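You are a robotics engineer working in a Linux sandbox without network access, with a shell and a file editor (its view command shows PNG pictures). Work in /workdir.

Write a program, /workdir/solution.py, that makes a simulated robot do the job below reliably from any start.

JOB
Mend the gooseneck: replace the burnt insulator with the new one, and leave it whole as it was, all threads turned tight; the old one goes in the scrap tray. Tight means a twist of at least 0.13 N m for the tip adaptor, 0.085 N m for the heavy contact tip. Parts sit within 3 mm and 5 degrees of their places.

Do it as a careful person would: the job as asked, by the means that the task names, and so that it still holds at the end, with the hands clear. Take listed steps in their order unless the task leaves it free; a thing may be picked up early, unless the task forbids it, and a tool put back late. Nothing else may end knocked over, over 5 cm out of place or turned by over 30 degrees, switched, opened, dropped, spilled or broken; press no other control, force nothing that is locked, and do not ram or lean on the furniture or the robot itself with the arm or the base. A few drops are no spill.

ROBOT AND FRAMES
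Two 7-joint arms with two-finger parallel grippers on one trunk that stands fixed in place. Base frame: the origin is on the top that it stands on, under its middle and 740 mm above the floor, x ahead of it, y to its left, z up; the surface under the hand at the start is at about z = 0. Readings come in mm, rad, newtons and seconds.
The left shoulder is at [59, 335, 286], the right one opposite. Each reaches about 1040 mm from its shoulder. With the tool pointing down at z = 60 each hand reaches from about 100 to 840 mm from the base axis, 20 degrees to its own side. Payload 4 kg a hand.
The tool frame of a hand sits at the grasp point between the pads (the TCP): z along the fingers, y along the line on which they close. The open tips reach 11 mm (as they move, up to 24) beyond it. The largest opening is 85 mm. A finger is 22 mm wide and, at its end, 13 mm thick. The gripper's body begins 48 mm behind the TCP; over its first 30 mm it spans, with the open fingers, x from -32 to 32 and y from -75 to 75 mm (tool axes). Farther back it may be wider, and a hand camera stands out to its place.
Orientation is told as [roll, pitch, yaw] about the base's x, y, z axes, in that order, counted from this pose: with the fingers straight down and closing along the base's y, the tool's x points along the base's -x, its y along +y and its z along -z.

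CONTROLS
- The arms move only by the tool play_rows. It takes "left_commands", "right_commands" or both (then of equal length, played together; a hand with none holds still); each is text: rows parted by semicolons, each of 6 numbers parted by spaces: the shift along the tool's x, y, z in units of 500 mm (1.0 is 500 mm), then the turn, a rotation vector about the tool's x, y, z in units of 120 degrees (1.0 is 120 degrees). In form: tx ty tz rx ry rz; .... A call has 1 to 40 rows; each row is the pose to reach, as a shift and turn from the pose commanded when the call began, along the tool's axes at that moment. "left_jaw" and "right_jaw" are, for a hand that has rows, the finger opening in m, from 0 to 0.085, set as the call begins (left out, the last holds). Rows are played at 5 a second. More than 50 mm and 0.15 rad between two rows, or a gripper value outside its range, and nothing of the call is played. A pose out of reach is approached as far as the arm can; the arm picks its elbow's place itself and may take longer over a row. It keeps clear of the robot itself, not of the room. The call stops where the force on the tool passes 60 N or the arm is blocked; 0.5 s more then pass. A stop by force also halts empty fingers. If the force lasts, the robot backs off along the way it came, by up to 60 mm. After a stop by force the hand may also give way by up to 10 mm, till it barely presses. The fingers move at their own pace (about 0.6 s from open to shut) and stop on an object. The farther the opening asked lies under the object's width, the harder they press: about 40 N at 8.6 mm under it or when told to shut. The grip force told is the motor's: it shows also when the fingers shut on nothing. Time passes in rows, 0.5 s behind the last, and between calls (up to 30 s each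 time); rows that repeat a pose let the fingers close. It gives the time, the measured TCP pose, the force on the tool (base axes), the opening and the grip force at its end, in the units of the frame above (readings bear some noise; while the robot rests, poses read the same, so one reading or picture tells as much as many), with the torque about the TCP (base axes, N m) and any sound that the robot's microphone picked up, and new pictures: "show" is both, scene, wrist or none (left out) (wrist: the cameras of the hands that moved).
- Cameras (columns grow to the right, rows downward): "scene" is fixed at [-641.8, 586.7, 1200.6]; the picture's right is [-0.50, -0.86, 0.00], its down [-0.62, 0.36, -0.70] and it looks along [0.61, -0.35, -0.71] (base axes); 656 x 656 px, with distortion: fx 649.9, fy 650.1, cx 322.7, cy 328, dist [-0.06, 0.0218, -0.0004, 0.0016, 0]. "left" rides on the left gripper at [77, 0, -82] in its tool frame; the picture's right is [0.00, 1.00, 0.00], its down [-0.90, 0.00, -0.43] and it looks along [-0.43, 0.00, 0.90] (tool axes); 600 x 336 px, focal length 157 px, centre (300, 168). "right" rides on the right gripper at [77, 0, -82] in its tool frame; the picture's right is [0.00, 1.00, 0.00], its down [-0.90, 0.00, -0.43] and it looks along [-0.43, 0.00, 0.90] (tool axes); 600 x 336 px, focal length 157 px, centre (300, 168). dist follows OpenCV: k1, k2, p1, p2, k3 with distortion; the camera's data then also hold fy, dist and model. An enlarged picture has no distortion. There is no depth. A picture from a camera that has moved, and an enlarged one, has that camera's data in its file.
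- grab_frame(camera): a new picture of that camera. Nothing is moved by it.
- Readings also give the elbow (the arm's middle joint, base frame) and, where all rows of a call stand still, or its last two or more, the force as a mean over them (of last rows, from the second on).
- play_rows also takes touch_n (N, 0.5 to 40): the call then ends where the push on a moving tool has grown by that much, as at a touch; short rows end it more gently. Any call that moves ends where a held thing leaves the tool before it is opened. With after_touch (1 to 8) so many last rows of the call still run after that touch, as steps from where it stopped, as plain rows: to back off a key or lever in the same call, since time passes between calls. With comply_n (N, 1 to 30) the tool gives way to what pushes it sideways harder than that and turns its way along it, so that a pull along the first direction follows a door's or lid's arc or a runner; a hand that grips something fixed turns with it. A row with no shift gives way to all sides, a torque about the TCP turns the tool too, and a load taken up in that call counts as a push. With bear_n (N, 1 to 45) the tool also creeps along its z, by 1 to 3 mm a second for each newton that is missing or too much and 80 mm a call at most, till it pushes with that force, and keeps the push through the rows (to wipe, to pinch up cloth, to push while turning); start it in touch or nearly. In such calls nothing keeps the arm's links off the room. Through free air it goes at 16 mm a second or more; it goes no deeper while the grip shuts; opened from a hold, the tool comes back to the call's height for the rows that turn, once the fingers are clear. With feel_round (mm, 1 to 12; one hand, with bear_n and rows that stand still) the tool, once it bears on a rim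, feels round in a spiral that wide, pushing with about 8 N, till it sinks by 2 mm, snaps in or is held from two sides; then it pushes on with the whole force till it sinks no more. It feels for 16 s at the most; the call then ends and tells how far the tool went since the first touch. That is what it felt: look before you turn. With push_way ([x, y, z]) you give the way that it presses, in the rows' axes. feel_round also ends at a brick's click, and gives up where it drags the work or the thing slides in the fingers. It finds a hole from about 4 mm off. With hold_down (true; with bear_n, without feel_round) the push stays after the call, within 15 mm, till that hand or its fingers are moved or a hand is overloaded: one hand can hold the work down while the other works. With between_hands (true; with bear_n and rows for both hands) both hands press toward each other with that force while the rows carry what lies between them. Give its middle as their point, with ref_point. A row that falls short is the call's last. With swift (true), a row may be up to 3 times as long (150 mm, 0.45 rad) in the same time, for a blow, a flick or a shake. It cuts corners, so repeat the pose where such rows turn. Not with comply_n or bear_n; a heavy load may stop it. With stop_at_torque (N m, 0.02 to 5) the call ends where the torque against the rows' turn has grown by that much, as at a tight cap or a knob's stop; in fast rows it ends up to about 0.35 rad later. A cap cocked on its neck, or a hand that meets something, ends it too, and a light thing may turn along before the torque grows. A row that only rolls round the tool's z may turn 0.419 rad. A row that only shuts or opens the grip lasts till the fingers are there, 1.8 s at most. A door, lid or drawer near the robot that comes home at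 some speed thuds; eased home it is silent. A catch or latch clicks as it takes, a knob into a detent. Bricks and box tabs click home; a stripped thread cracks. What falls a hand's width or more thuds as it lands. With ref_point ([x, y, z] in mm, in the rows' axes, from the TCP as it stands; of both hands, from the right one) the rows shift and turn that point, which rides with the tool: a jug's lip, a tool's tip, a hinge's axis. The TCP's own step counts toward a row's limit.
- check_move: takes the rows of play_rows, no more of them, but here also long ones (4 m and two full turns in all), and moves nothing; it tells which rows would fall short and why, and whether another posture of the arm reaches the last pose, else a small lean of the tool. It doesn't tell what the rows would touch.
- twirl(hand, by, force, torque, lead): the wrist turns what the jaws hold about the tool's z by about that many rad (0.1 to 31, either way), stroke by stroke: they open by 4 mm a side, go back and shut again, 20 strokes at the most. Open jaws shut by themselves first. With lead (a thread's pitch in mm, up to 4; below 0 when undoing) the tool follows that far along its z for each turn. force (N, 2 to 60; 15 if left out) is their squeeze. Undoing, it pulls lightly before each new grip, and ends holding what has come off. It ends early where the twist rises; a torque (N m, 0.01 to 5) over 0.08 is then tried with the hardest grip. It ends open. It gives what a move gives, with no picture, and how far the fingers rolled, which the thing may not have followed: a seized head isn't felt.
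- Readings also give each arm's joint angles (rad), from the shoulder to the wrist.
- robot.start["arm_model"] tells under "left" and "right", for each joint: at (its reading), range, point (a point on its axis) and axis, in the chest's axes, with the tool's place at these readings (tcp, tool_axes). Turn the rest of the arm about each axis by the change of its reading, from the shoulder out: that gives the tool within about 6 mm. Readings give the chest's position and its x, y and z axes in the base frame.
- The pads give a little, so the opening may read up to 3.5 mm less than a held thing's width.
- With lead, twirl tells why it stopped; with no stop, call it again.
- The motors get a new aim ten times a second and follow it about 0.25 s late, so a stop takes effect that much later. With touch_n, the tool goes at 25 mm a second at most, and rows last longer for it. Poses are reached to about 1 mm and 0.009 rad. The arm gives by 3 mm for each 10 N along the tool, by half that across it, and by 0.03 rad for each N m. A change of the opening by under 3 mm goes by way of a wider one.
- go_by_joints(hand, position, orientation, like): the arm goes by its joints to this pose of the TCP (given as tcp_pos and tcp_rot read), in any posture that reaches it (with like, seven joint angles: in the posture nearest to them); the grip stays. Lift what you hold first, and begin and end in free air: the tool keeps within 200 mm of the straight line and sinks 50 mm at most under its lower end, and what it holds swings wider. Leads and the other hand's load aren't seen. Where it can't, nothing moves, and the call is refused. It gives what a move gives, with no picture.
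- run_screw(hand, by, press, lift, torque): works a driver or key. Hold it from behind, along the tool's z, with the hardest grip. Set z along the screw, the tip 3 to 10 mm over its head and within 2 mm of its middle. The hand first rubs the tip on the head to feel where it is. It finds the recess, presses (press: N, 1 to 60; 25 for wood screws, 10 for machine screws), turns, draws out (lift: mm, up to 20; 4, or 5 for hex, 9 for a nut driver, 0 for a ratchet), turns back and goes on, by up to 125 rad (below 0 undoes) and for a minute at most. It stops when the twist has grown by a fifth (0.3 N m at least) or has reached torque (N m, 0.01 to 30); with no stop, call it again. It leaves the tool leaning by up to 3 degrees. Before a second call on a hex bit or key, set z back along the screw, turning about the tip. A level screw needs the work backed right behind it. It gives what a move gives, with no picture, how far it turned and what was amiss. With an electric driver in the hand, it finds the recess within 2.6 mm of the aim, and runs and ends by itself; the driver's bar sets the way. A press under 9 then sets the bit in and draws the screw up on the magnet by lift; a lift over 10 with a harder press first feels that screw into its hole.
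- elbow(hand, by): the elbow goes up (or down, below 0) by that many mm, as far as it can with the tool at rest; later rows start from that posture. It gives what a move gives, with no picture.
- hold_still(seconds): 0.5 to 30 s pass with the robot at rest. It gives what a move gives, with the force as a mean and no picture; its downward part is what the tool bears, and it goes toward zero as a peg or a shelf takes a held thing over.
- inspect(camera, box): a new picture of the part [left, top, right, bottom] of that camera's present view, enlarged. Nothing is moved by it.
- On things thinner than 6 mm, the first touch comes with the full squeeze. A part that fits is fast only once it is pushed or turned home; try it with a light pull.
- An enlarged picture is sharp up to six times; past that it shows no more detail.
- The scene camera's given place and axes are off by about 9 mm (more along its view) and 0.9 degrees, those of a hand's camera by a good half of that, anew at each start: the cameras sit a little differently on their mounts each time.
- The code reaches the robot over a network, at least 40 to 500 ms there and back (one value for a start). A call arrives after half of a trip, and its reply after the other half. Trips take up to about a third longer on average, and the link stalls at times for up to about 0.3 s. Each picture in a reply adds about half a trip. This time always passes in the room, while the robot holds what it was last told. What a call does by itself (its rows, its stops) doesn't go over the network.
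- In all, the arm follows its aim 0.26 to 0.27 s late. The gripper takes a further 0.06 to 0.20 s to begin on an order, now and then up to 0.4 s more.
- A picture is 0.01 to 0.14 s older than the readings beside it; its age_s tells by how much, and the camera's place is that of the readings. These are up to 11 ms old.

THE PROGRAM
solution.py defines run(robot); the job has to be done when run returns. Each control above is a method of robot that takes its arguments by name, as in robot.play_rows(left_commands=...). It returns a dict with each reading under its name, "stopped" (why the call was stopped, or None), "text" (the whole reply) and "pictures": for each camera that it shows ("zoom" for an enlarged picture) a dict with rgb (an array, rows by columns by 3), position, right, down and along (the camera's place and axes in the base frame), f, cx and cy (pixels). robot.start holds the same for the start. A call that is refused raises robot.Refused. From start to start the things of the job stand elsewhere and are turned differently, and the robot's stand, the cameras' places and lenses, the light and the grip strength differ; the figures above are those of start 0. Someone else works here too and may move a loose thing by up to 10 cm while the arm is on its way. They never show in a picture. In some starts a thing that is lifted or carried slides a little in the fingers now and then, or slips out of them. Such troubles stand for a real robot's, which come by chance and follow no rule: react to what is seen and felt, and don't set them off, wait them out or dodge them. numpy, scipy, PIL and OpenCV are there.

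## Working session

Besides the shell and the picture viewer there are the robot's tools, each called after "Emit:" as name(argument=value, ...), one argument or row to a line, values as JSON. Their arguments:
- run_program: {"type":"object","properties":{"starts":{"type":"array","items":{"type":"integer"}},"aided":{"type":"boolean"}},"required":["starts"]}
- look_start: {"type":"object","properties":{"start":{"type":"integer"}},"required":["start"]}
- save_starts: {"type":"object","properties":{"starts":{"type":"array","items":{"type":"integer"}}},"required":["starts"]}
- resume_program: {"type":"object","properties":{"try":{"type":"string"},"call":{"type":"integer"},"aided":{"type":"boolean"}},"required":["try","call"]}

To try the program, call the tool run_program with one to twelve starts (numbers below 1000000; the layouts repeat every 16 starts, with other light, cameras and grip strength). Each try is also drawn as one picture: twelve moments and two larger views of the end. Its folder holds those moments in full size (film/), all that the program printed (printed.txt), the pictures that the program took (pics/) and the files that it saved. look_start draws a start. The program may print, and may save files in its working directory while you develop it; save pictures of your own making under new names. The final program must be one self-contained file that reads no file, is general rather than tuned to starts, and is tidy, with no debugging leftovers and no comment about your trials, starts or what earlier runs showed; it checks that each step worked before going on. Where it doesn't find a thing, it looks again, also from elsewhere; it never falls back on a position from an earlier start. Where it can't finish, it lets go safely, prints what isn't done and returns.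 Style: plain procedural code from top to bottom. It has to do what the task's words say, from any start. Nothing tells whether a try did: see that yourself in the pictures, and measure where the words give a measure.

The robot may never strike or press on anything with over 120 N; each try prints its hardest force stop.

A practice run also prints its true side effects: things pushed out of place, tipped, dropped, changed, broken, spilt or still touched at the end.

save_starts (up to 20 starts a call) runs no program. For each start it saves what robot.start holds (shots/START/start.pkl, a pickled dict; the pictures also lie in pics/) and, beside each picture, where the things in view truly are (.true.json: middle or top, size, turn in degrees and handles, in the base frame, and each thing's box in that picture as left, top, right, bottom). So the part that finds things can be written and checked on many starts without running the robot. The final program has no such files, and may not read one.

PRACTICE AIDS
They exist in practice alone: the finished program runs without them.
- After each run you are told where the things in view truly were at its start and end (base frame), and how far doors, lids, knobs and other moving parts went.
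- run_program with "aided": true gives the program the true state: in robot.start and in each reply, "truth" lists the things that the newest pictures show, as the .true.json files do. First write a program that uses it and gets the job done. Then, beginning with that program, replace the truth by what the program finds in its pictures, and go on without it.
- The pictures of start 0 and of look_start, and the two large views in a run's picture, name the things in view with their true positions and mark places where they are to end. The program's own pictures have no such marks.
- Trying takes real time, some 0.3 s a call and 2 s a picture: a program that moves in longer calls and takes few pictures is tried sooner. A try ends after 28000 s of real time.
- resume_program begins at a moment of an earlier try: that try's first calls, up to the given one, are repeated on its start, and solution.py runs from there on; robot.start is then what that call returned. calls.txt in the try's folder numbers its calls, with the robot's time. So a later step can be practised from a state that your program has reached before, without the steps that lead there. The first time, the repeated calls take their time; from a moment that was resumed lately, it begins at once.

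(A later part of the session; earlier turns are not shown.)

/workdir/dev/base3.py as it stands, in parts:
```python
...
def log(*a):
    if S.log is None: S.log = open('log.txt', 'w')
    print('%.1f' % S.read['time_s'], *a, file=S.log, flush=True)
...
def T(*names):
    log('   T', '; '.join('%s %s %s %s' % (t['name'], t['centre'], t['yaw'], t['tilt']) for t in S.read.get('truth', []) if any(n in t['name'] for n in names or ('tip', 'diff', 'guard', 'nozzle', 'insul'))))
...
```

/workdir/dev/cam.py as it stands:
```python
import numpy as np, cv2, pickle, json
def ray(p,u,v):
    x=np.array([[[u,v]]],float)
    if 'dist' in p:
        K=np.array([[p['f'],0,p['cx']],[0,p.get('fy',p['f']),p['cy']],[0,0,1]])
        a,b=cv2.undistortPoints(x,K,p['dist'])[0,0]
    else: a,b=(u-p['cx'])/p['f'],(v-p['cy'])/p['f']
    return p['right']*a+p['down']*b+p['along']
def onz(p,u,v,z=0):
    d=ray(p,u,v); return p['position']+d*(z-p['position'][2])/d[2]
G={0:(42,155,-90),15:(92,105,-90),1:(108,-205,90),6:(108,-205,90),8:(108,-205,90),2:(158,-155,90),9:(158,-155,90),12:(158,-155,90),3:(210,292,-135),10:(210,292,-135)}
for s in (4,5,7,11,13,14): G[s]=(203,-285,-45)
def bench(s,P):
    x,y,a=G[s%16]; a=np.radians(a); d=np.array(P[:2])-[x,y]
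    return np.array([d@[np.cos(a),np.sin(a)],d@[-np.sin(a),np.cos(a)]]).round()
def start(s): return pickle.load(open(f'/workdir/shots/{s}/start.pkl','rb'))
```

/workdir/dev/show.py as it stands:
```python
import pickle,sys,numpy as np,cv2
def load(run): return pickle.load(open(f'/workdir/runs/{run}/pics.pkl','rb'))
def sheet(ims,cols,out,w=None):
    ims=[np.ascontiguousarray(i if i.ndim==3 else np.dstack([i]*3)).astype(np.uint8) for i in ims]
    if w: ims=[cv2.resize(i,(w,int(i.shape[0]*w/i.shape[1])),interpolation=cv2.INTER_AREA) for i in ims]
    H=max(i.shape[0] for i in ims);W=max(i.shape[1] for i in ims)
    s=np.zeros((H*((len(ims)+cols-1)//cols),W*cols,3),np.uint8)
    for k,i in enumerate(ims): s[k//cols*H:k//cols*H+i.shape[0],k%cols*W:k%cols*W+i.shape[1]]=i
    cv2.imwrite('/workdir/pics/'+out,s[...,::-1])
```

Emit:
run_program(
  starts=[2,4,5,6,7,8,9,10,11,12,14,15],
  aided=true,
)

```text
start 2: the program ran to its end; ended at 34 s after 26 calls; force stops 0; side effects: none; picture: runs/022_start2/film.png
truly, at the start (base frame, mm): insulator middle [258.0, -177.0, 8.0], turned -85.0 degrees; push-on nozzle middle [158.0, -155.0, 165.0], turned 90.0 degrees
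truly, at the end (base frame, mm): insulator middle [258.0, -177.0, 8.0], turned -85.0 degrees; spatter guard middle [158.0, -155.0, 178.0], turned 90.0 degrees; heavy contact tip middle [158.0, -155.0, 182.0], turned 90.0 degrees; push-on nozzle middle [158.0, -155.0, 165.0], turned 90.0 degrees; inlet guide middle [248.0, 125.0, 20.0], turned 88.0 degrees; grooved drive roll middle [-92.0, 5.0, 10.0], turned 84.0 degrees; leaflet middle [-170.0, -283.0, 133.0], turned 75.0 degrees; scrap tray middle [47.0, 164.0, 13.0], turned 75.0 degrees

start 4: the program ran to its end; ended at 43 s after 26 calls; force stops 0; side effects: none; picture: runs/022_start4/film.png
truly, at the start (base frame, mm): insulator middle [203.0, -194.0, 8.0], turned 160.0 degrees; heavy contact tip middle [203.0, -285.0, 182.0], turned -45.0 degrees; push-on nozzle middle [203.0, -285.0, 165.0], turned -45.0 degrees; scrap top [442.0, -482.0, 4.0], turned -56.0 degrees; leaflet middle [319.0, -28.0, 133.0], turned -41.0 degrees; inlet guide middle [337.0, -547.0, 20.0], turned -47.0 degrees; grooved drive roll middle [493.0, -221.0, 10.0], turned -51.0 degrees; scrap tray middle [442.0, -482.0, 13.0], turned -56.0 degrees
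truly, at the end (base frame, mm): insulator middle [203.0, -194.0, 8.0], turned 160.0 degrees; spatter guard middle [203.0, -285.0, 178.0], turned -45.0 degrees; heavy contact tip middle [203.0, -285.0, 182.0], turned -45.0 degrees; push-on nozzle middle [203.0, -285.0, 165.0], turned -45.0 degrees; scrap top [442.0, -482.0, 4.0], turned -56.0 degrees; leaflet middle [319.0, -28.0, 133.0], turned -41.0 degrees; inlet guide middle [337.0, -547.0, 20.0], turned -47.0 degrees; grooved drive roll middle [493.0, -221.0, 10.0], turned -51.0 degrees; scrap tray middle [442.0, -482.0, 13.0], turned -56.0 degrees

start 5: the program ran to its end; ended at 35 s after 26 calls; force stops 0; side effects: none; picture: runs/022_start5/film.png
truly, at the start (base frame, mm): insulator middle [306.0, -204.0, 8.0], turned -3.0 degrees; heavy contact tip middle [203.0, -285.0, 182.0], turned -45.0 degrees; push-on nozzle middle [203.0, -285.0, 165.0], turned -45.0 degrees; scrap top [518.0, -395.0, 4.0], turned -16.0 degrees; leaflet middle [371.0, 20.0, 133.0], turned -40.0 degrees; inlet guide middle [337.0, -547.0, 20.0], turned -47.0 degrees; scrap tray middle [518.0, -395.0, 13.0], turned -16.0 degrees; grooved drive roll middle [493.0, -221.0, 10.0], turned -51.0 degrees
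truly, at the end (base frame, mm): insulator middle [306.0, -204.0, 8.0], turned -3.0 degrees; spatter guard middle [203.0, -285.0, 178.0], turned -45.0 degrees; heavy contact tip middle [203.0, -285.0, 182.0], turned -45.0 degrees; push-on nozzle middle [203.0, -285.0, 165.0], turned -45.0 degrees; scrap top [518.0, -395.0, 4.0], turned -16.0 degrees; inlet guide middle [337.0, -547.0, 20.0], turned -47.0 degrees; leaflet middle [371.0, 20.0, 133.0], turned -40.0 degrees; grooved drive roll middle [493.0, -221.0, 10.0], turned -51.0 degrees; scrap tray middle [518.0, -395.0, 13.0], turned -16.0 degrees

start 6: the program ran to its end; ended at 44 s after 26 calls; force stops 0; side effects: none; picture: runs/022_start6/film.png
truly, at the start (base frame, mm): insulator middle [28.0, -184.0, 8.0], turned -139.0 degrees; push-on nozzle middle [108.0, -205.0, 165.0], turned 90.0 degrees; scrap top [86.0, 143.0, 4.0], turned 86.0 degrees
truly, at the end (base frame, mm): insulator middle [28.0, -184.0, 8.0], turned -139.0 degrees; spatter guard middle [108.0, -205.0, 178.0], turned 90.0 degrees; heavy contact tip middle [108.0, -205.0, 182.0], turned 90.0 degrees; push-on nozzle middle [108.0, -205.0, 165.0], turned 90.0 degrees; scrap top [86.0, 143.0, 4.0], turned 86.0 degrees; leaflet middle [-146.0, -405.0, 133.0], turned 95.0 degrees; inlet guide middle [198.0, 75.0, 20.0], turned 88.0 degrees; grooved drive roll middle [-142.0, -45.0, 10.0], turned 84.0 degrees; scrap tray middle [86.0, 143.0, 13.0], turned 86.0 degrees

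start 7: the program ran to its end; ended at 33 s after 26 calls; force stops 0; side effects: none; picture: runs/022_start7/film.png
truly, at the start (base frame, mm): insulator middle [226.0, -198.0, 8.0], turned 55.0 degrees; heavy contact tip middle [203.0, -285.0, 182.0], turned -45.0 degrees; push-on nozzle middle [203.0, -285.0, 165.0], turned -45.0 degrees; scrap top [420.0, -362.0, 4.0], turned -15.0 degrees; leaflet middle [306.0, 50.0, 133.0], turned -39.0 degrees; grooved drive roll middle [493.0, -221.0, 10.0], turned -51.0 degrees; inlet guide middle [337.0, -547.0, 20.0], turned -47.0 degrees; scrap tray middle [420.0, -362.0, 13.0], turned -15.0 degrees
truly, at the end (base frame, mm): insulator middle [226.0, -198.0, 8.0], turned 55.0 degrees; spatter guard middle [203.0, -285.0, 178.0], turned -45.0 degrees; heavy contact tip middle [203.0, -285.0, 182.0], turned -45.0 degrees; push-on nozzle middle [203.0, -285.0, 165.0], turned -45.0 degrees; scrap top [420.0, -362.0, 4.0], turned -15.0 degrees; scrap tray middle [420.0, -362.0, 13.0], turned -15.0 degrees; inlet guide middle [337.0, -547.0, 20.0], turned -47.0 degrees; grooved drive roll middle [493.0, -221.0, 10.0], turned -51.0 degrees; leaflet middle [306.0, 50.0, 133.0], turned -39.0 degrees

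start 8: the program ran to its end; ended at 39 s after 26 calls; force stops 0; side effects: none; picture: runs/022_start8/film.png
truly, at the start (base frame, mm): insulator middle [17.0, -106.0, 8.0], turned 128.0 degrees; heavy contact tip middle [108.0, -205.0, 182.0], turned 90.0 degrees; push-on nozzle middle [108.0, -205.0, 165.0], turned 90.0 degrees; scrap top [106.0, 129.0, 4.0], turned 88.0 degrees
truly, at the end (base frame, mm): insulator middle [17.0, -106.0, 8.0], turned 128.0 degrees; spatter guard middle [108.0, -205.0, 178.0], turned 90.0 degrees; heavy contact tip middle [108.0, -205.0, 182.0], turned 90.0 degrees; push-on nozzle middle [108.0, -205.0, 165.0], turned 90.0 degrees; scrap top [106.0, 129.0, 4.0], turned 88.0 degrees; leaflet middle [-129.0, -358.0, 133.0], turned 83.0 degrees; inlet guide middle [198.0, 75.0, 20.0], turned 88.0 degrees; grooved drive roll middle [-142.0, -45.0, 10.0], turned 84.0 degrees; scrap tray middle [106.0, 129.0, 13.0], turned 88.0 degrees

start 9: the program ran to its end; ended at 34 s after 26 calls; force stops 0; side effects: none; picture: runs/022_start9/film.png
truly, at the start (base frame, mm): insulator middle [64.0, -121.0, 8.0], turned -170.0 degrees; push-on nozzle middle [158.0, -155.0, 165.0], turned 90.0 degrees; scrap top [96.0, 177.0, 4.0], turned 56.0 degrees; inlet guide middle [248.0, 125.0, 20.0], turned 88.0 degrees
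truly, at the end (base frame, mm): insulator middle [64.0, -121.0, 8.0], turned -170.0 degrees; spatter guard middle [158.0, -155.0, 178.0], turned 90.0 degrees; heavy contact tip middle [158.0, -155.0, 182.0], turned 90.0 degrees; push-on nozzle middle [158.0, -155.0, 165.0], turned 90.0 degrees; scrap top [96.0, 177.0, 4.0], turned 56.0 degrees; inlet guide middle [248.0, 125.0, 20.0], turned 88.0 degrees; grooved drive roll middle [-92.0, 5.0, 10.0], turned 84.0 degrees; leaflet middle [-184.0, -270.0, 133.0], turned 80.0 degrees; scrap tray middle [96.0, 177.0, 13.0], turned 56.0 degrees

start 10: the program ran to its end; ended at 35 s after 26 calls; force stops 0; side effects: none; picture: runs/022_start10/film.png
truly, at the start (base frame, mm): insulator middle [31.0, 159.0, 8.0], turned -153.0 degrees; heavy contact tip middle [210.0, 292.0, 182.0], turned -135.0 degrees; push-on nozzle middle [210.0, 292.0, 165.0], turned -135.0 degrees; scrap top [142.0, 45.0, 4.0], turned -135.0 degrees; leaflet middle [555.0, 228.0, 133.0], turned -142.0 degrees; grooved drive roll middle [274.0, 2.0, 10.0], turned -141.0 degrees; scrap tray middle [142.0, 45.0, 13.0], turned -135.0 degrees
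truly, at the end (base frame, mm): insulator middle [31.0, 159.0, 8.0], turned -153.0 degrees; spatter guard middle [210.0, 292.0, 178.0], turned -135.0 degrees; heavy contact tip middle [210.0, 292.0, 182.0], turned -135.0 degrees; push-on nozzle middle [210.0, 292.0, 165.0], turned -135.0 degrees; scrap top [142.0, 45.0, 4.0], turned -135.0 degrees; scrap tray middle [142.0, 45.0, 13.0], turned -135.0 degrees; inlet guide middle [-52.0, 158.0, 20.0], turned -137.0 degrees; grooved drive roll middle [274.0, 2.0, 10.0], turned -141.0 degrees; leaflet middle [555.0, 228.0, 133.0], turned -142.0 degrees

start 11: the program ran to its end; ended at 38 s after 26 calls; force stops 0; side effects: none; picture: runs/022_start11/film.png
truly, at the start (base frame, mm): insulator middle [137.0, -255.0, 8.0], turned -146.0 degrees; heavy contact tip middle [203.0, -285.0, 182.0], turned -45.0 degrees; push-on nozzle middle [203.0, -285.0, 165.0], turned -45.0 degrees; scrap top [435.0, -405.0, 4.0], turned -6.0 degrees; leaflet middle [309.0, 54.0, 133.0], turned -30.0 degrees; inlet guide middle [337.0, -547.0, 20.0], turned -47.0 degrees; grooved drive roll middle [493.0, -221.0, 10.0], turned -51.0 degrees
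truly, at the end (base frame, mm): insulator middle [137.0, -255.0, 8.0], turned -146.0 degrees; spatter guard middle [203.0, -285.0, 178.0], turned -45.0 degrees; heavy contact tip middle [203.0, -285.0, 182.0], turned -45.0 degrees; push-on nozzle middle [203.0, -285.0, 165.0], turned -45.0 degrees; scrap top [435.0, -405.0, 4.0], turned -6.0 degrees; scrap tray middle [435.0, -405.0, 13.0], turned -6.0 degrees; inlet guide middle [337.0, -547.0, 20.0], turned -47.0 degrees; grooved drive roll middle [493.0, -221.0, 10.0], turned -51.0 degrees; leaflet middle [309.0, 54.0, 133.0], turned -30.0 degrees

start 12: the program ran to its end; ended at 31 s after 26 calls; force stops 0; side effects: none; picture: runs/022_start12/film.png
truly, at the start (base frame, mm): insulator middle [308.0, -80.0, 8.0], turned 30.0 degrees; heavy contact tip middle [158.0, -155.0, 182.0], turned 90.0 degrees; push-on nozzle middle [158.0, -155.0, 165.0], turned 90.0 degrees; scrap top [51.0, 172.0, 4.0], turned 110.0 degrees; inlet guide middle [248.0, 125.0, 20.0], turned 88.0 degrees
truly, at the end (base frame, mm): insulator middle [308.0, -80.0, 8.0], turned 30.0 degrees; spatter guard middle [158.0, -155.0, 178.0], turned 90.0 degrees; heavy contact tip middle [158.0, -155.0, 182.0], turned 90.0 degrees; push-on nozzle middle [158.0, -155.0, 165.0], turned 90.0 degrees; scrap top [51.0, 172.0, 4.0], turned 110.0 degrees; leaflet middle [-114.0, -338.0, 133.0], turned 91.0 degrees; inlet guide middle [248.0, 125.0, 20.0], turned 88.0 degrees; grooved drive roll middle [-92.0, 5.0, 10.0], turned 84.0 degrees; scrap tray middle [51.0, 172.0, 13.0], turned 110.0 degrees

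start 14: the program ran to its end; ended at 41 s after 26 calls; force stops 0; side effects: none; picture: runs/022_start14/film.png
truly, at the start (base frame, mm): insulator middle [313.0, -461.0, 8.0], turned -149.0 degrees; heavy contact tip middle [203.0, -285.0, 182.0], turned -45.0 degrees; push-on nozzle middle [203.0, -285.0, 165.0], turned -45.0 degrees; scrap top [433.0, -331.0, 4.0], turned -64.0 degrees; leaflet middle [361.0, 58.0, 133.0], turned -33.0 degrees; grooved drive roll middle [493.0, -221.0, 10.0], turned -51.0 degrees; inlet guide middle [337.0, -547.0, 20.0], turned -47.0 degrees
truly, at the end (base frame, mm): insulator middle [313.0, -461.0, 8.0], turned -149.0 degrees; spatter guard middle [203.0, -285.0, 178.0], turned -45.0 degrees; heavy contact tip middle [203.0, -285.0, 182.0], turned -45.0 degrees; push-on nozzle middle [203.0, -285.0, 165.0], turned -45.0 degrees; scrap top [433.0, -331.0, 4.0], turned -64.0 degrees; scrap tray middle [433.0, -331.0, 13.0], turned -64.0 degrees; inlet guide middle [337.0, -547.0, 20.0], turned -47.0 degrees; grooved drive roll middle [493.0, -221.0, 10.0], turned -51.0 degrees; leaflet middle [361.0, 58.0, 133.0], turned -33.0 degrees

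start 15: the program ran to its end; ended at 37 s after 26 calls; force stops 0; side effects: none; picture: runs/022_start15/film.png
truly, at the start (base frame, mm): insulator middle [195.0, 49.0, 8.0], turned 13.0 degrees; push-on nozzle middle [92.0, 105.0, 165.0], turned -90.0 degrees; scrap top [100.0, -129.0, 4.0], turned 97.0 degrees; leaflet middle [290.0, 414.0, 133.0], turned -90.0 degrees; grooved drive roll middle [342.0, -55.0, 10.0], turned -96.0 degrees
truly, at the end (base frame, mm): insulator middle [195.0, 49.0, 8.0], turned 13.0 degrees; spatter guard middle [92.0, 105.0, 178.0], turned -90.0 degrees; heavy contact tip middle [92.0, 105.0, 182.0], turned -90.0 degrees; push-on nozzle middle [92.0, 105.0, 165.0], turned -90.0 degrees; scrap top [100.0, -129.0, 4.0], turned 97.0 degrees; scrap tray middle [100.0, -129.0, 13.0], turned 97.0 degrees; inlet guide middle [2.0, -175.0, 20.0], turned -92.0 degrees; leaflet middle [290.0, 414.0, 133.0], turned -90.0 degrees; grooved drive roll middle [342.0, -55.0, 10.0], turned -96.0 degrees
```

```bash
cd /workdir; cat >> dev/show.py <<'E'
def survey(s): return load(('015' if s in (0,1,3,13) else '022')+'_start%d'%s)
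def truths(ps):
    th={}
    for p in ps:
        for t in p['truth'] or []: th[t['name']]=t
    return th
def proj(p,X):
    d=np.asarray(X,float)-p['position']; z=d@p['along']
    return np.stack([p['cx']+p['f']*(d@p['right'])/z,p['cy']+p['f']*(d@p['down'])/z],-1)
E
python3 - <<'E'
import sys; sys.path.insert(0,'dev')
from show import *
from cam import G
ims=[p['rgb'] for p in survey(8) if p['tag']=='survey']+[p['rgb'] for p in survey(5) if p['tag']=='survey']
sheet(ims,3,'m1.png')
# rectified plate
ims=[]
for s in (2,9,12):
    x,y,a=G[s]; a=np.radians(a)
    p=[q for q in survey(s) if q['tag']=='n0'][0]
    for z in (10,38):
        u,v=np.meshgrid(np.arange(-100,150,.5),np.arange(-70,70,.5))
        X=np.stack([x+u*np.cos(a)-v*np.sin(a),y+u*np.sin(a)+v*np.cos(a),u*0+z],-1)
        m=proj(p,X).astype(np.float32)
        im=cv2.remap(p['rgb'],m[...,0],m[...,1],cv2.INTER_CUBIC)
        for k in range(0,500,100): im[:,k]=255
        im[140]=255
        ims.append(im)
sheet(ims,2,'m2.png')
E
```

```text
(no output)
```

View /workdir/pics/m1.png

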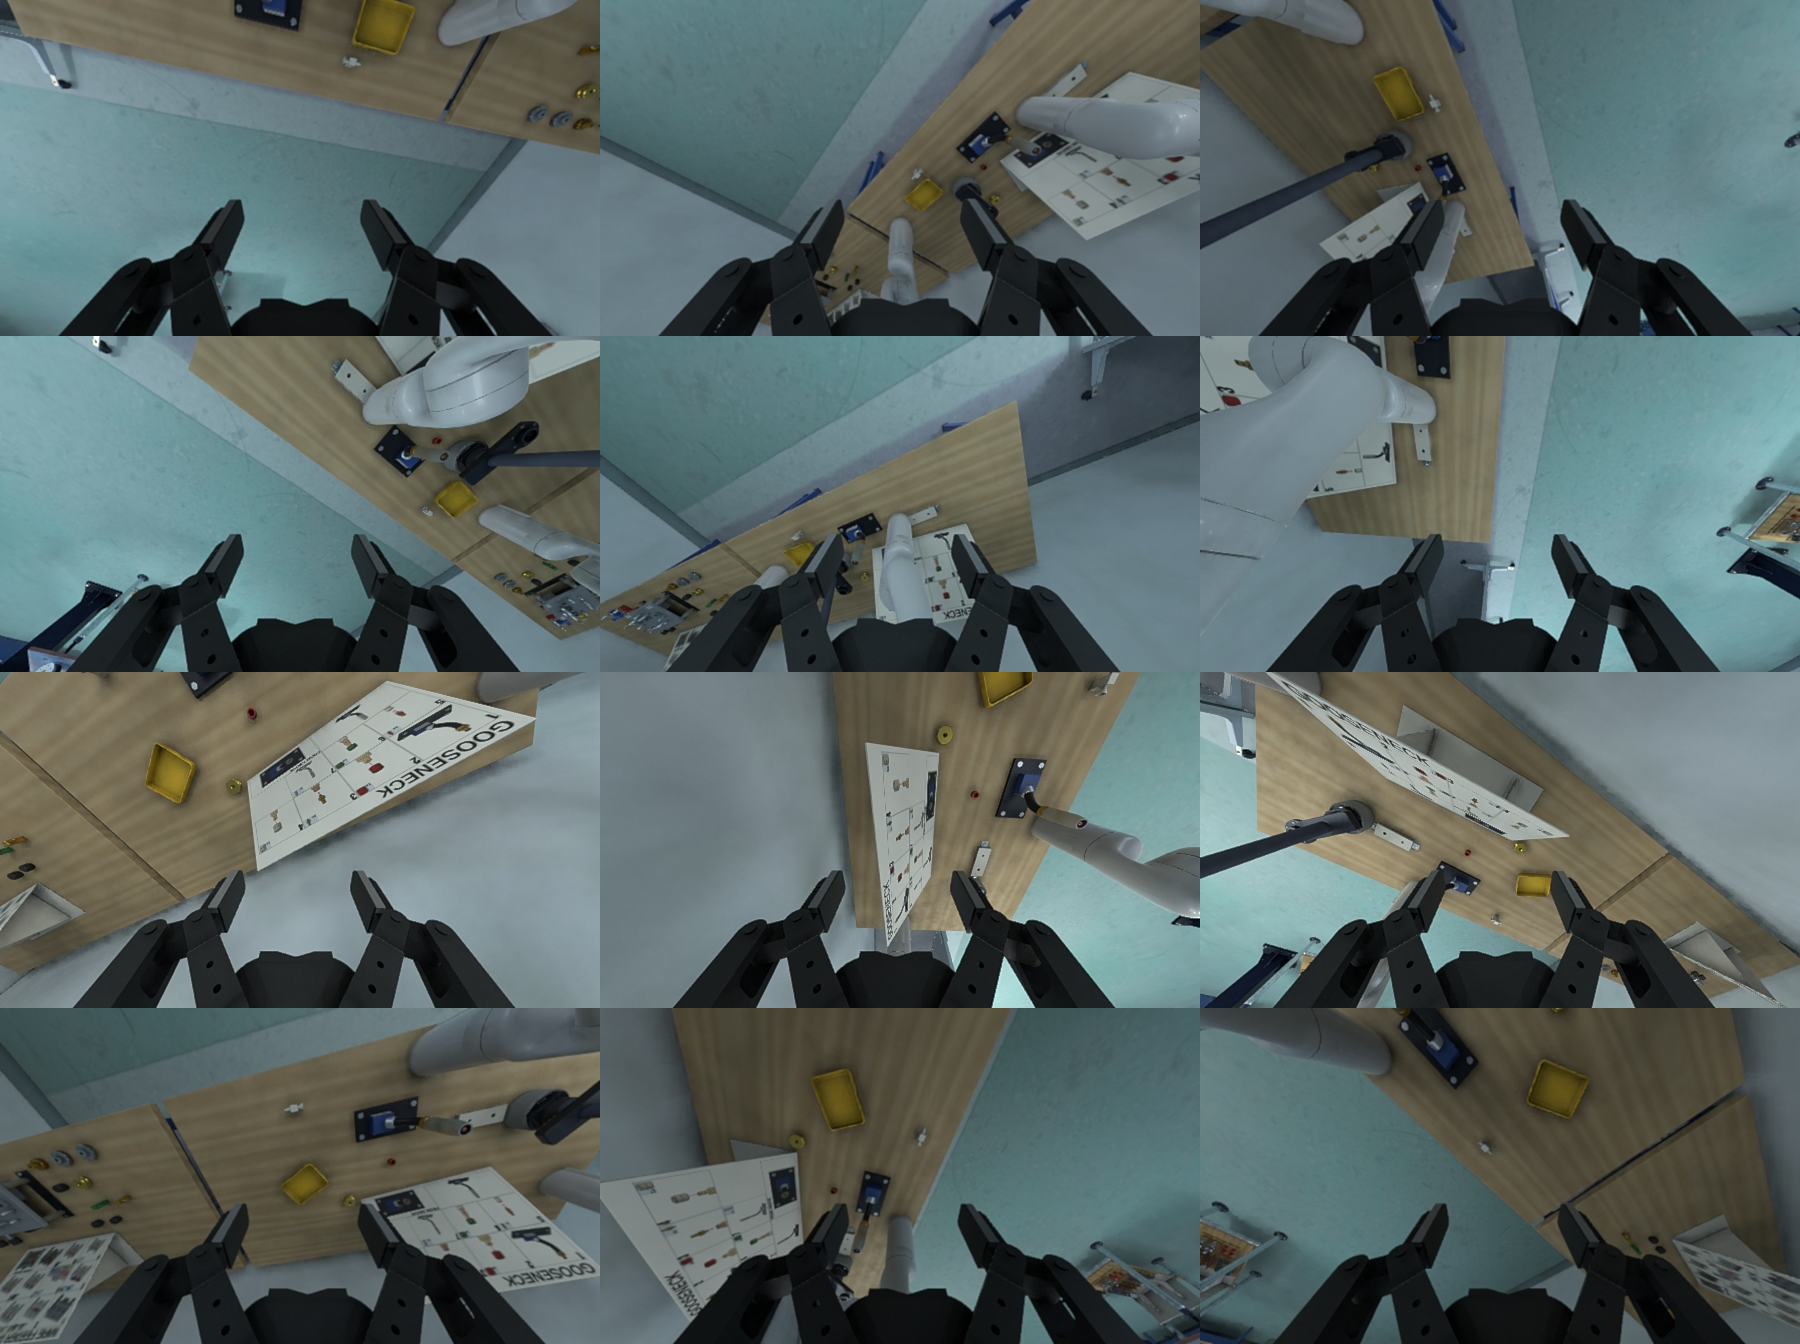

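View /workdir/pics/m2.png

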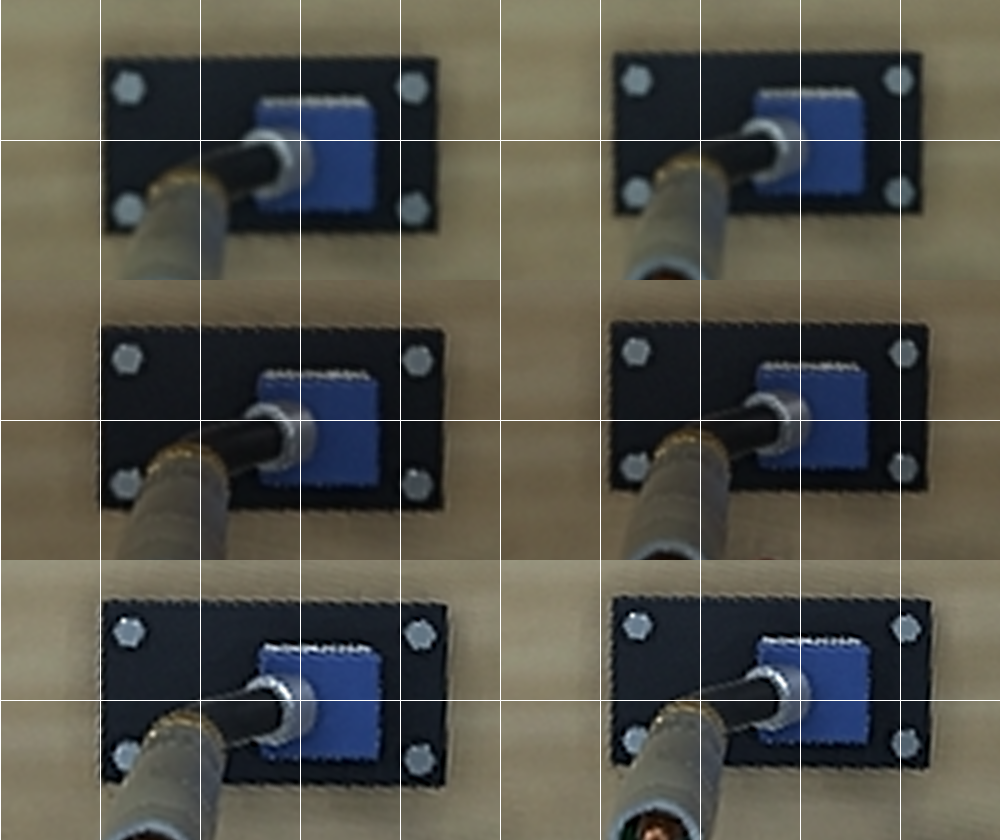

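```bash
cd /workdir; python3 - <<'E'
import sys; sys.path.insert(0,'dev')
from show import *
from cam import *
ims=[]
for s,h in [(3,'left'),(3,'right'),(4,'left'),(0,'right'),(15,'left'),(15,'right'),(9,'left'),(12,'right'),(10,'left'),(7,'left')]:
    st=start(s); p=st['pictures']['scene']; T=np.array(st[h+'_tcp_pos'])
    K=np.array([[p['f'],0,p['cx']],[0,p['fy'],p['cy']],[0,0,1]])
    def pr(X):
        d=(X-p['position'])@np.array([p['right'],p['down'],p['along']]).T
        return cv2.projectPoints(d.reshape(-1,1,3),np.zeros(3),np.zeros(3),K,p['dist'])[0].reshape(-1,2)
    c=pr(T+[0,0,110])[0]; dist=np.linalg.norm(T-p['position']); k=dist/650*1.15
    M=np.array([[k,0,200-k*c[0]],[0,k,200-k*c[1]]])
    im=cv2.warpAffine(p['rgb'],M,(400,400),flags=cv2.INTER_CUBIC)
    im=np.clip(im*1.6,0,255).astype(np.uint8)
    for X,col in [([0,0,0],(255,0,0)),([-77,0,82],(0,255,0)),([77,0,82],(0,0,255)),([0,75,60],(255,255,0)),([0,-75,60],(255,255,0)),([-95,0,175],(255,0,255))]:
        q=M@np.r_[pr(T+np.array(X,float))[0],1]; cv2.circle(im,tuple(int(v) for v in q),3,col,-1)
    ims.append(im)
sheet(ims,5,'m1.png')
E
```

```text
(no output)
```

View /workdir/pics/m1.png

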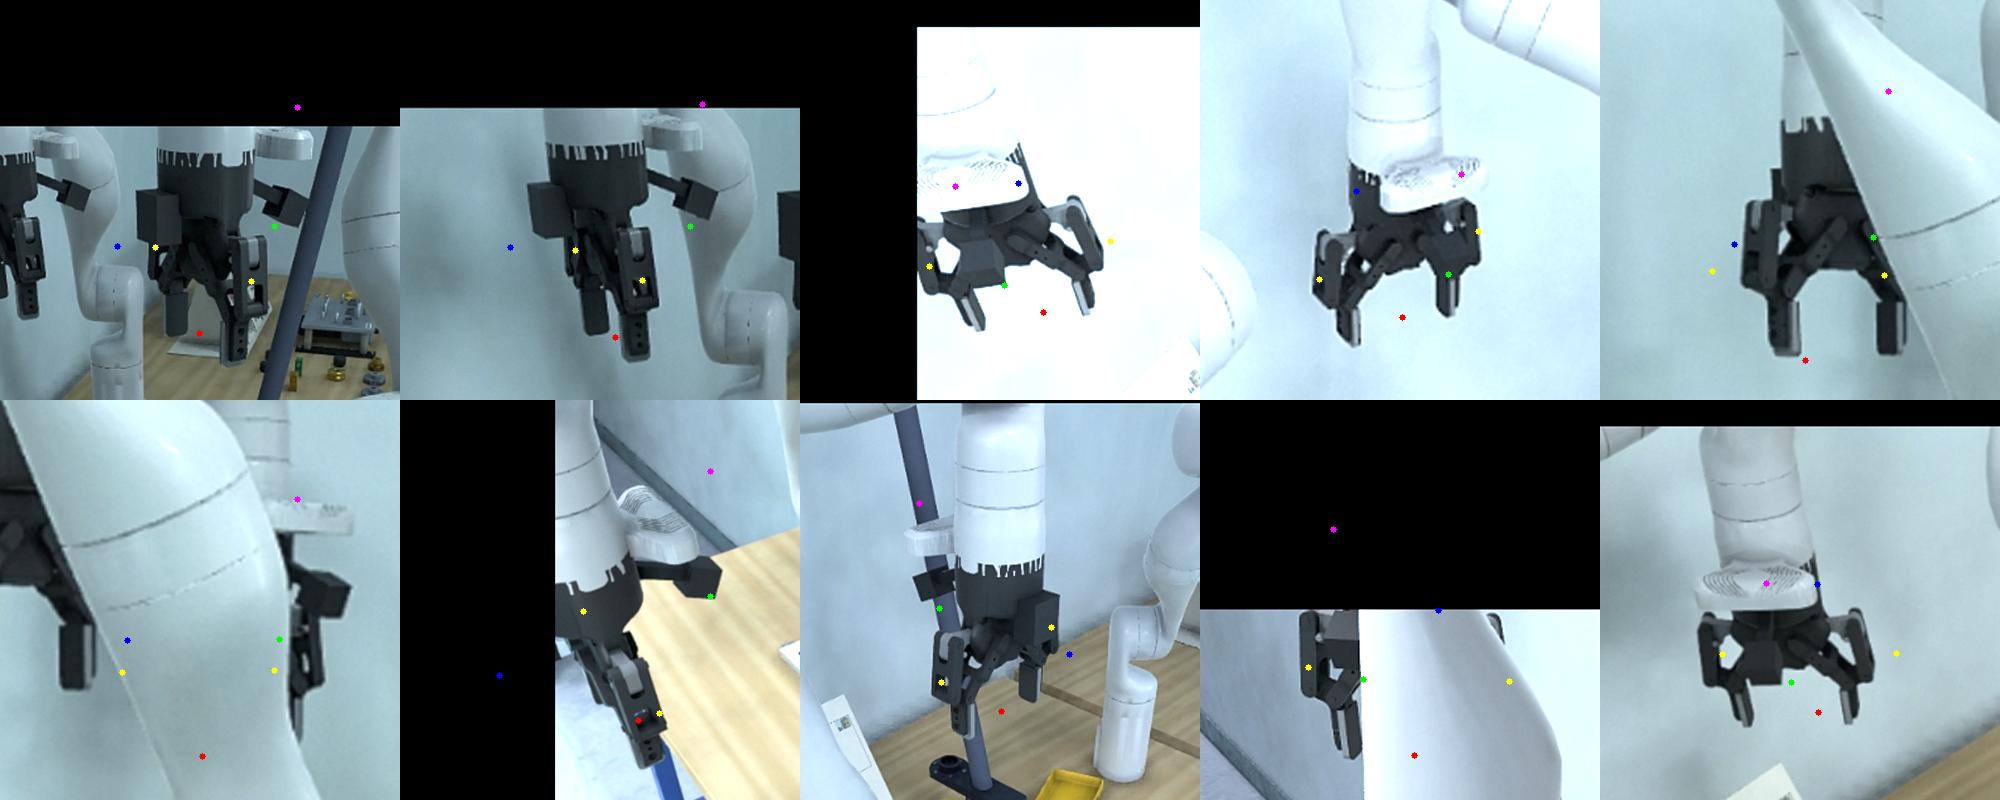

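```bash
cd /workdir; cat > dev/colstat.py <<'E'
import sys; sys.path.insert(0,'dev')
from show import *
from cam import G
np.set_printoptions(precision=2,suppress=True,linewidth=200)
def feat(rgb):
    l=np.log(rgb.astype(np.float32)+6)
    return np.stack([l[...,0]-l[...,1],l[...,2]-l[...,1],l.mean(-1)],-1)
def woodref(ps):
    f=np.concatenate([feat(p['rgb'][::3,::3]).reshape(-1,3) for p in ps])
    m=(f[:,0]>-0.03)&(f[:,0]<0.35)&(f[:,1]<-0.15)&(f[:,1]>-0.7)&(f[:,2]>3.6)
    return np.median(f[m],0)
acc={}
for s in range(16):
    ps=survey(s); th=truths(ps); x,y,a=G[s]; a=np.radians(a)
    A=ps[-1]['hand']
    refs={h:woodref([p for p in ps if p['hand']==h and p['tag'][0]!='z']) for h in ('left','right')}
    g=lambda u,v,z:[x+u*np.cos(a)-v*np.sin(a),y+u*np.sin(a)+v*np.cos(a),z]
    L=th['leaflet']; la=np.radians(L['yaw']); lc=L['centre']
    lf=lambda u,v,z:[lc[0]+u*np.cos(la)-v*np.sin(la),lc[1]+u*np.sin(la)+v*np.cos(la),z]
    tr=th.get('scrap tray',th.get('scrap')); tc=tr.get('centre',tr.get('top'))
    pts={'plate':[g(-25,0,10),g(105,0,10),g(10,33,10),g(10,-33,10)],'blue':[g(72,0,38),g(72,12,38),g(72,-12,38)],'wood':[g(40,-65,0),g(150,0,0),g(130,-70,0)],'tray':[[tc[0]+d,tc[1]+e,4] for d in(-20,20) for e in (-20,20)],'paper':[lf(u,-96+t*134,t*265) for u in (-180,-20,40,100) for t in (0.1,0.3,0.5,0.7)]}
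    row=[]
    for k,X in pts.items():
        v=[]
        for p in ps:
            if p['hand']!=A or p['tag'][0]=='z': continue
            q=proj(p,X); f=feat(p['rgb'])-refs[A]
            for (u,w),XX in zip(q,X):
                if 0<u<599 and 0<w<200 and (np.array(XX)-p['position'])@p['along']>0: v.append(f[int(w),int(u)])
        if v: acc.setdefault(k,[]).append(np.median(v,0))
    print(s,refs['left'],refs['right'])
for k,v in acc.items(): print(k,np.percentile(v,[0,15,50,85,100],axis=0).T.tolist().__repr__() if 0 else ' | '.join(str(r) for r in np.percentile(v,[0,15,50,85,100],axis=0).T))
E
python3 dev/colstat.py
```

```text
0 [ 0.06 -0.21  4.51] [ 0.11 -0.23  4.63]
1 [ 0.08 -0.22  5.01] [ 0.11 -0.25  4.93]
2 [ 0.04 -0.23  4.73] [ 0.08 -0.28  4.84]
3 [ 0.02 -0.19  4.69] [ 0.03 -0.2   4.69]
4 [ 0.06 -0.18  4.72] [ 0.05 -0.17  4.8 ]
5 [ 0.08 -0.23  4.71] [ 0.07 -0.23  4.34]
6 [ 0.07 -0.25  4.75] [ 0.1  -0.28  4.61]
7 [ 0.08 -0.21  4.52] [ 0.08 -0.19  4.56]
8 [ 0.05 -0.2   4.49] [ 0.02 -0.2   4.62]
9 [ 0.09 -0.24  4.56] [ 0.04 -0.2   4.85]
10 [ 0.08 -0.21  4.97] [ 0.1  -0.22  4.79]
11 [ 0.02 -0.17  4.57] [ 0.03 -0.18  4.52]
12 [ 0.04 -0.18  4.85] [ 0.04 -0.18  4.71]
13 [ 0.07 -0.21  4.66] [ 0.05 -0.2   4.65]
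14 [ 0.04 -0.16  4.55] [ 0.05 -0.17  4.61]
15 [ 0.06 -0.25  4.5 ] [ 0.03 -0.22  4.44]
plate [-0.22 -0.21 -0.19 -0.18 -0.17] | [0.35 0.35 0.36 0.36 0.37] | [-1.23 -1.21 -1.01 -0.71 -0.62]
blue [-0.48 -0.48 -0.39 -0.35 -0.33] | [0.67 0.67 0.7  0.79 0.81] | [-0.72 -0.55 -0.45 -0.31 -0.23]
wood [-0.08 -0.01 -0.    0.    0.01] | [-0.01  0.    0.01  0.04  0.21] | [-0.23 -0.16  0.    0.05  0.14]
tray [0.07 0.07 0.08 0.09 0.09] | [-0.99 -0.92 -0.76 -0.72 -0.57] | [-0.34 -0.29 -0.24 -0.12 -0.09]
paper [-0.15 -0.14 -0.13 -0.12 -0.12] | [0.19 0.2  0.2  0.24 0.26] | [-0.17  0.04  0.34  0.46  0.47]
```

```bash
cd /workdir; cat > dev/col.py <<'E'
import numpy as np, cv2
def feat(rgb):
    l=np.log(cv2.GaussianBlur(rgb.astype(np.float32),(0,0),0.7)+6)
    return np.stack([l[...,0]-l[...,1],l[...,2]-l[...,1],l.mean(-1)],-1)
def woodref(ps):
    f=np.concatenate([feat(p['rgb'])[::3,::3].reshape(-1,3) for p in ps])
    w=f[:,0]-f[:,1]
    ref=np.median(f[(w>0.08)&(w<0.6)],0)
    for k in range(3): ref=np.median(f[np.abs(w-ref[0]+ref[1])<0.1],0)
    return ref
C={'wood':((-0.06,0.07),(-0.14,0.11),(-1.0,0.6)),
'plate':((-0.3,-0.13),(0.26,0.47),(-2,-0.45)),
'blue':((-0.8,-0.22),(0.5,1.2),(-1.3,0.4)),
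'yellow':((-0.05,0.22),(-1.6,-0.3),(-1.3,0.5)),
'white':((-0.22,-0.06),(0.12,0.36),(-0.3,1.2)),
'red':((0.3,1.6),(0.05,0.5),(-1.8,0.6)),
'green':((-0.9,-0.25),(-0.25,0.17),(-1.5,0.6)),
'copper':((0.2,0.8),(-0.4,0.05),(-1.4,0.7)),
'burnt':((-0.07,0.3),(0.1,0.36),(-1.8,-0.5))}
PAL={'wood':(150,120,80),'plate':(0,0,70),'blue':(0,80,255),'yellow':(255,255,0),'white':(255,255,255),'red':(255,0,0),'green':(0,255,0),'copper':(255,130,0),'burnt':(200,0,200)}
def mask(f,n):
    b=np.array(C[n]); return ((f>b[:,0])&(f<b[:,1])).all(-1)
def paint(rgb,ref):
    f=feat(rgb)-ref; o=np.full(rgb.shape,60,np.uint8)
    for n in C: o[mask(f,n)]=PAL[n]
    return o
E
python3 - <<'E'
import sys; sys.path.insert(0,'dev')
from show import *
from col import *
ims=[]
for s,k in ((11,0),(14,1),(3,2),(6,0)):
    ps=survey(s); A=ps[-1]['hand']; ref=woodref([p for p in ps if p['hand']==A and p['tag']=='survey']); print(ref)
    ims.append(paint([p for p in ps if p['tag']=='n%d'%k][0]['rgb'],ref))
ps=load('017_start28'); ref=woodref([p for p in ps if p['tag']=='see'])
ims+=[paint(p['rgb'],ref) for p in ps if p['tag'] in ('stand','burnt','newheld','stubover')]
see=[p['rgb'] for p in ps if p['tag']=='see']
ims+=[paint(see[k],ref) for k in (1,3,-4)]
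ps=load('017_start12'); ims.append(paint(ps[0]['rgb'],woodref(ps)))
sheet(ims,3,'m1.png')
E
```

```text
[ 0.01981401 -0.16698885  4.583634  ]
[ 0.02769709 -0.13178253  4.704147  ]
[ 0.02752256 -0.1966734   4.6940455 ]
[ 0.07525396 -0.25543642  4.7461247 ]
```

View /workdir/pics/m1.png

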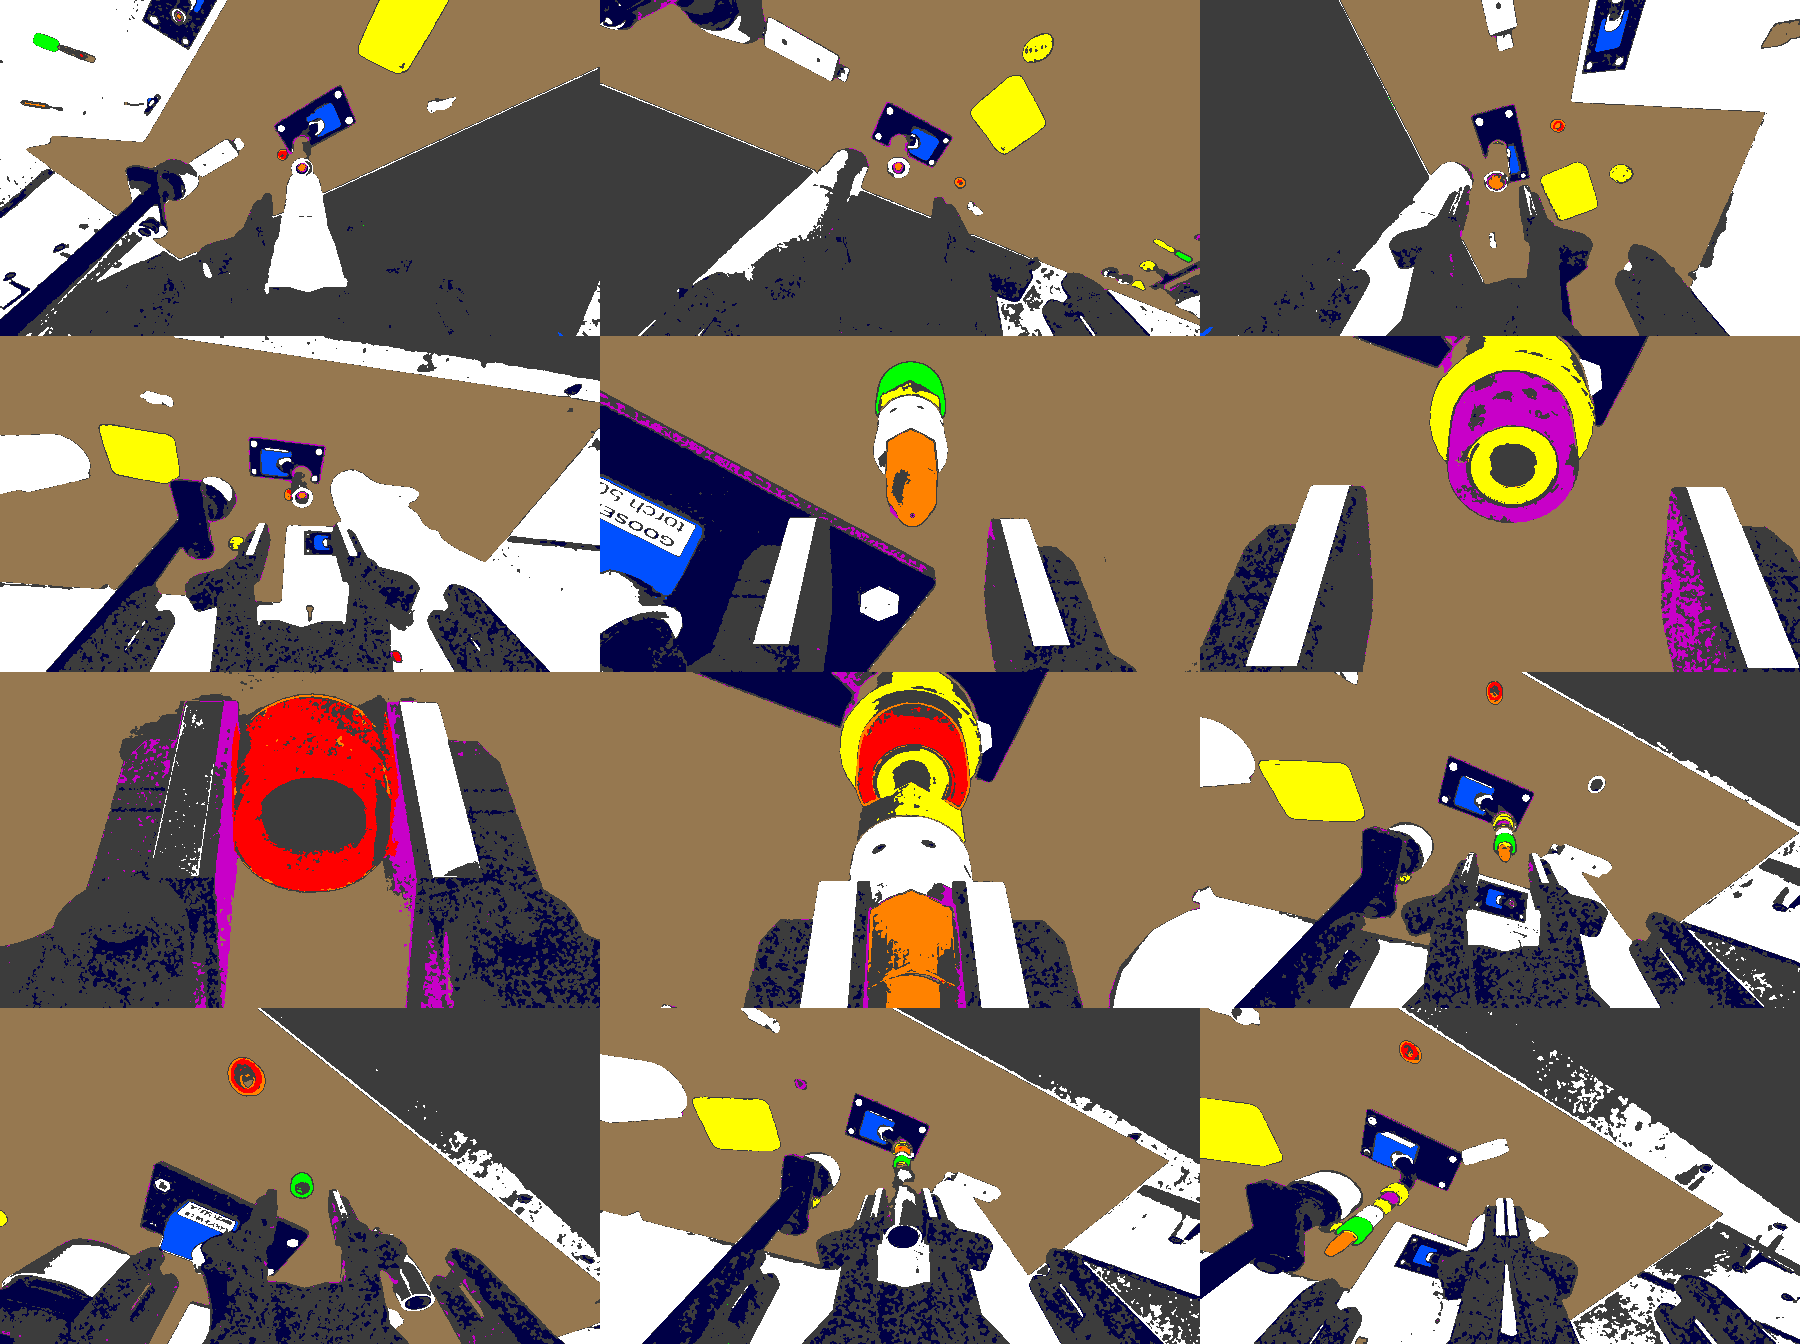

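```bash
cd /workdir; python3 - <<'E'
import sys; sys.path.insert(0,'dev')
from show import *
from cam import G
from col import *
ims=[]
for s in range(16):
    ps=survey(s); A=ps[-1]['hand']; ref=woodref([p for p in ps if p['hand']==A and p['tag']=='survey'])
    for tag in ('z0','z3'):
        p=[p for p in ps if p['tag']==tag][0]
        u,v=proj(p,[*G[s][:2],205]).astype(int); u=np.clip(u,110,490); v=np.clip(v,110,226)
        ims.append(p['rgb'][v-110:v+110,u-110:u+110])
sheet(ims,8,'m1.png')
for r in ('016_start2','017_start9','017_start18','017_start25','017_start28','017_start34'):
    out=[]
    for p in load(r):
        w=p['read']['left_grip_width']; t=np.array(p['read']['left_tcp_pos'])
        if p['read']['left_grasp_force']<10 or w<5: continue
        for x in p['truth']:
            if 'centre' in x and np.linalg.norm(np.array(x['centre'][:2])-t[:2])<8 and -32<x['centre'][2]-t[2]<0 and x['name'][:3] not in ('gas',): out.append('%s %s %d'%(x['name'][:3],(np.array(x['centre'])-t).round().astype(int).tolist(),x['tilt']))
    print(r,'; '.join(out).replace(', ',','))
E
```

```text
016_start2 pus [-1,-1,-25] 0; spa [0,-1,-20] 0; hea [-1,0,-16] 1; hea [-1,-1,-16] 1; bur [2,0,-17] 1; ins [0,0,-16] 0; ins [0,0,-17] 0; ins [0,0,-17] 0; hea [-1,0,-19] 0; hea [-1,0,-19] 0; hea [0,0,-19] 0; hea [0,0,-18] 0; spa [-1,0,-19] 0; pus [0,1,-25] 0; hea [0,0,-8] 0; pus [0,0,-26] 0; hea [0,0,-8] 0; pus [0,0,-26] 0
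017_start9 pus [0,-1,-25] 0; spa [0,1,-18] 0; hea [0,0,-15] 0; hea [1,1,-15] 0; bur [1,0,-18] 0; ins [0,0,-19] 0; ins [0,0,-20] 0; ins [0,0,-20] 0; hea [0,1,-16] 0; hea [0,1,-16] 0; hea [1,0,-16] 0; spa [0,0,-19] 0; pus [0,0,-25] 0; pus [0,0,-24] 0; pus [0,0,-24] 4
017_start18 pus [-2,-2,-26] 0; spa [1,0,-19] 0; hea [-1,-1,-14] 0; hea [-1,0,-15] 0; bur [0,0,-18] 0; ins [-2,-1,-19] 0; ins [-2,-1,-19] 0; ins [-2,-1,-19] 0; hea [1,0,-15] 0; hea [1,0,-15] 0; hea [1,0,-15] 1; hea [-2,-1,-18] 0; spa [0,0,-20] 0; pus [-1,-1,-24] 0; pus [-1,-1,-24] 0; pus [-1,0,-24] 1
017_start25 pus [-1,-1,-25] 0; spa [-1,-1,-18] 0; hea [-1,0,-16] 1; hea [-1,-1,-16] 1; bur [0,0,-18] 0; ins [-2,0,-19] 0; ins [-1,0,-19] 0; ins [-1,0,-19] 0; hea [1,0,-15] 0; hea [1,0,-15] 0; hea [1,0,-15] 0; hea [0,1,-16] 0; spa [0,0,-19] 0; pus [1,1,-25] 0; hea [1,0,-8] 0; pus [1,0,-25] 0; hea [1,0,-8] 0; pus [1,0,-25] 0
017_start28 pus [0,-1,-25] 0; spa [-1,-1,-19] 0; hea [0,0,-16] 0; hea [0,0,-17] 0; bur [0,0,-18] 0; ins [0,-1,-18] 0; ins [-1,0,-18] 0; ins [-1,0,-18] 0; hea [0,0,-15] 1; hea [0,0,-15] 1; hea [0,0,-15] 0; hea [0,1,-20] 0; spa [1,0,-18] 0; pus [-1,0,-23] 0; hea [-1,0,-6] 0; pus [-1,0,-23] 0; hea [-1,0,-6] 0; pus [-1,0,-23] 0
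017_start34 pus [1,1,-25] 0; spa [0,1,-19] 0; hea [0,0,-17] 0; hea [0,0,-16] 0; bur [1,0,-19] 0; ins [-1,0,-20] 0; ins [0,0,-19] 1; ins [0,0,-19] 1; hea [0,0,-15] 0; hea [0,0,-15] 0; hea [-1,0,-16] 0; hea [0,0,-16] 0; spa [-1,0,-19] 0; pus [0,0,-24] 0; hea [0,1,-8] 0; pus [0,1,-24] 0; hea [1,0,-7] 0; pus [1,0,-24] 0
```

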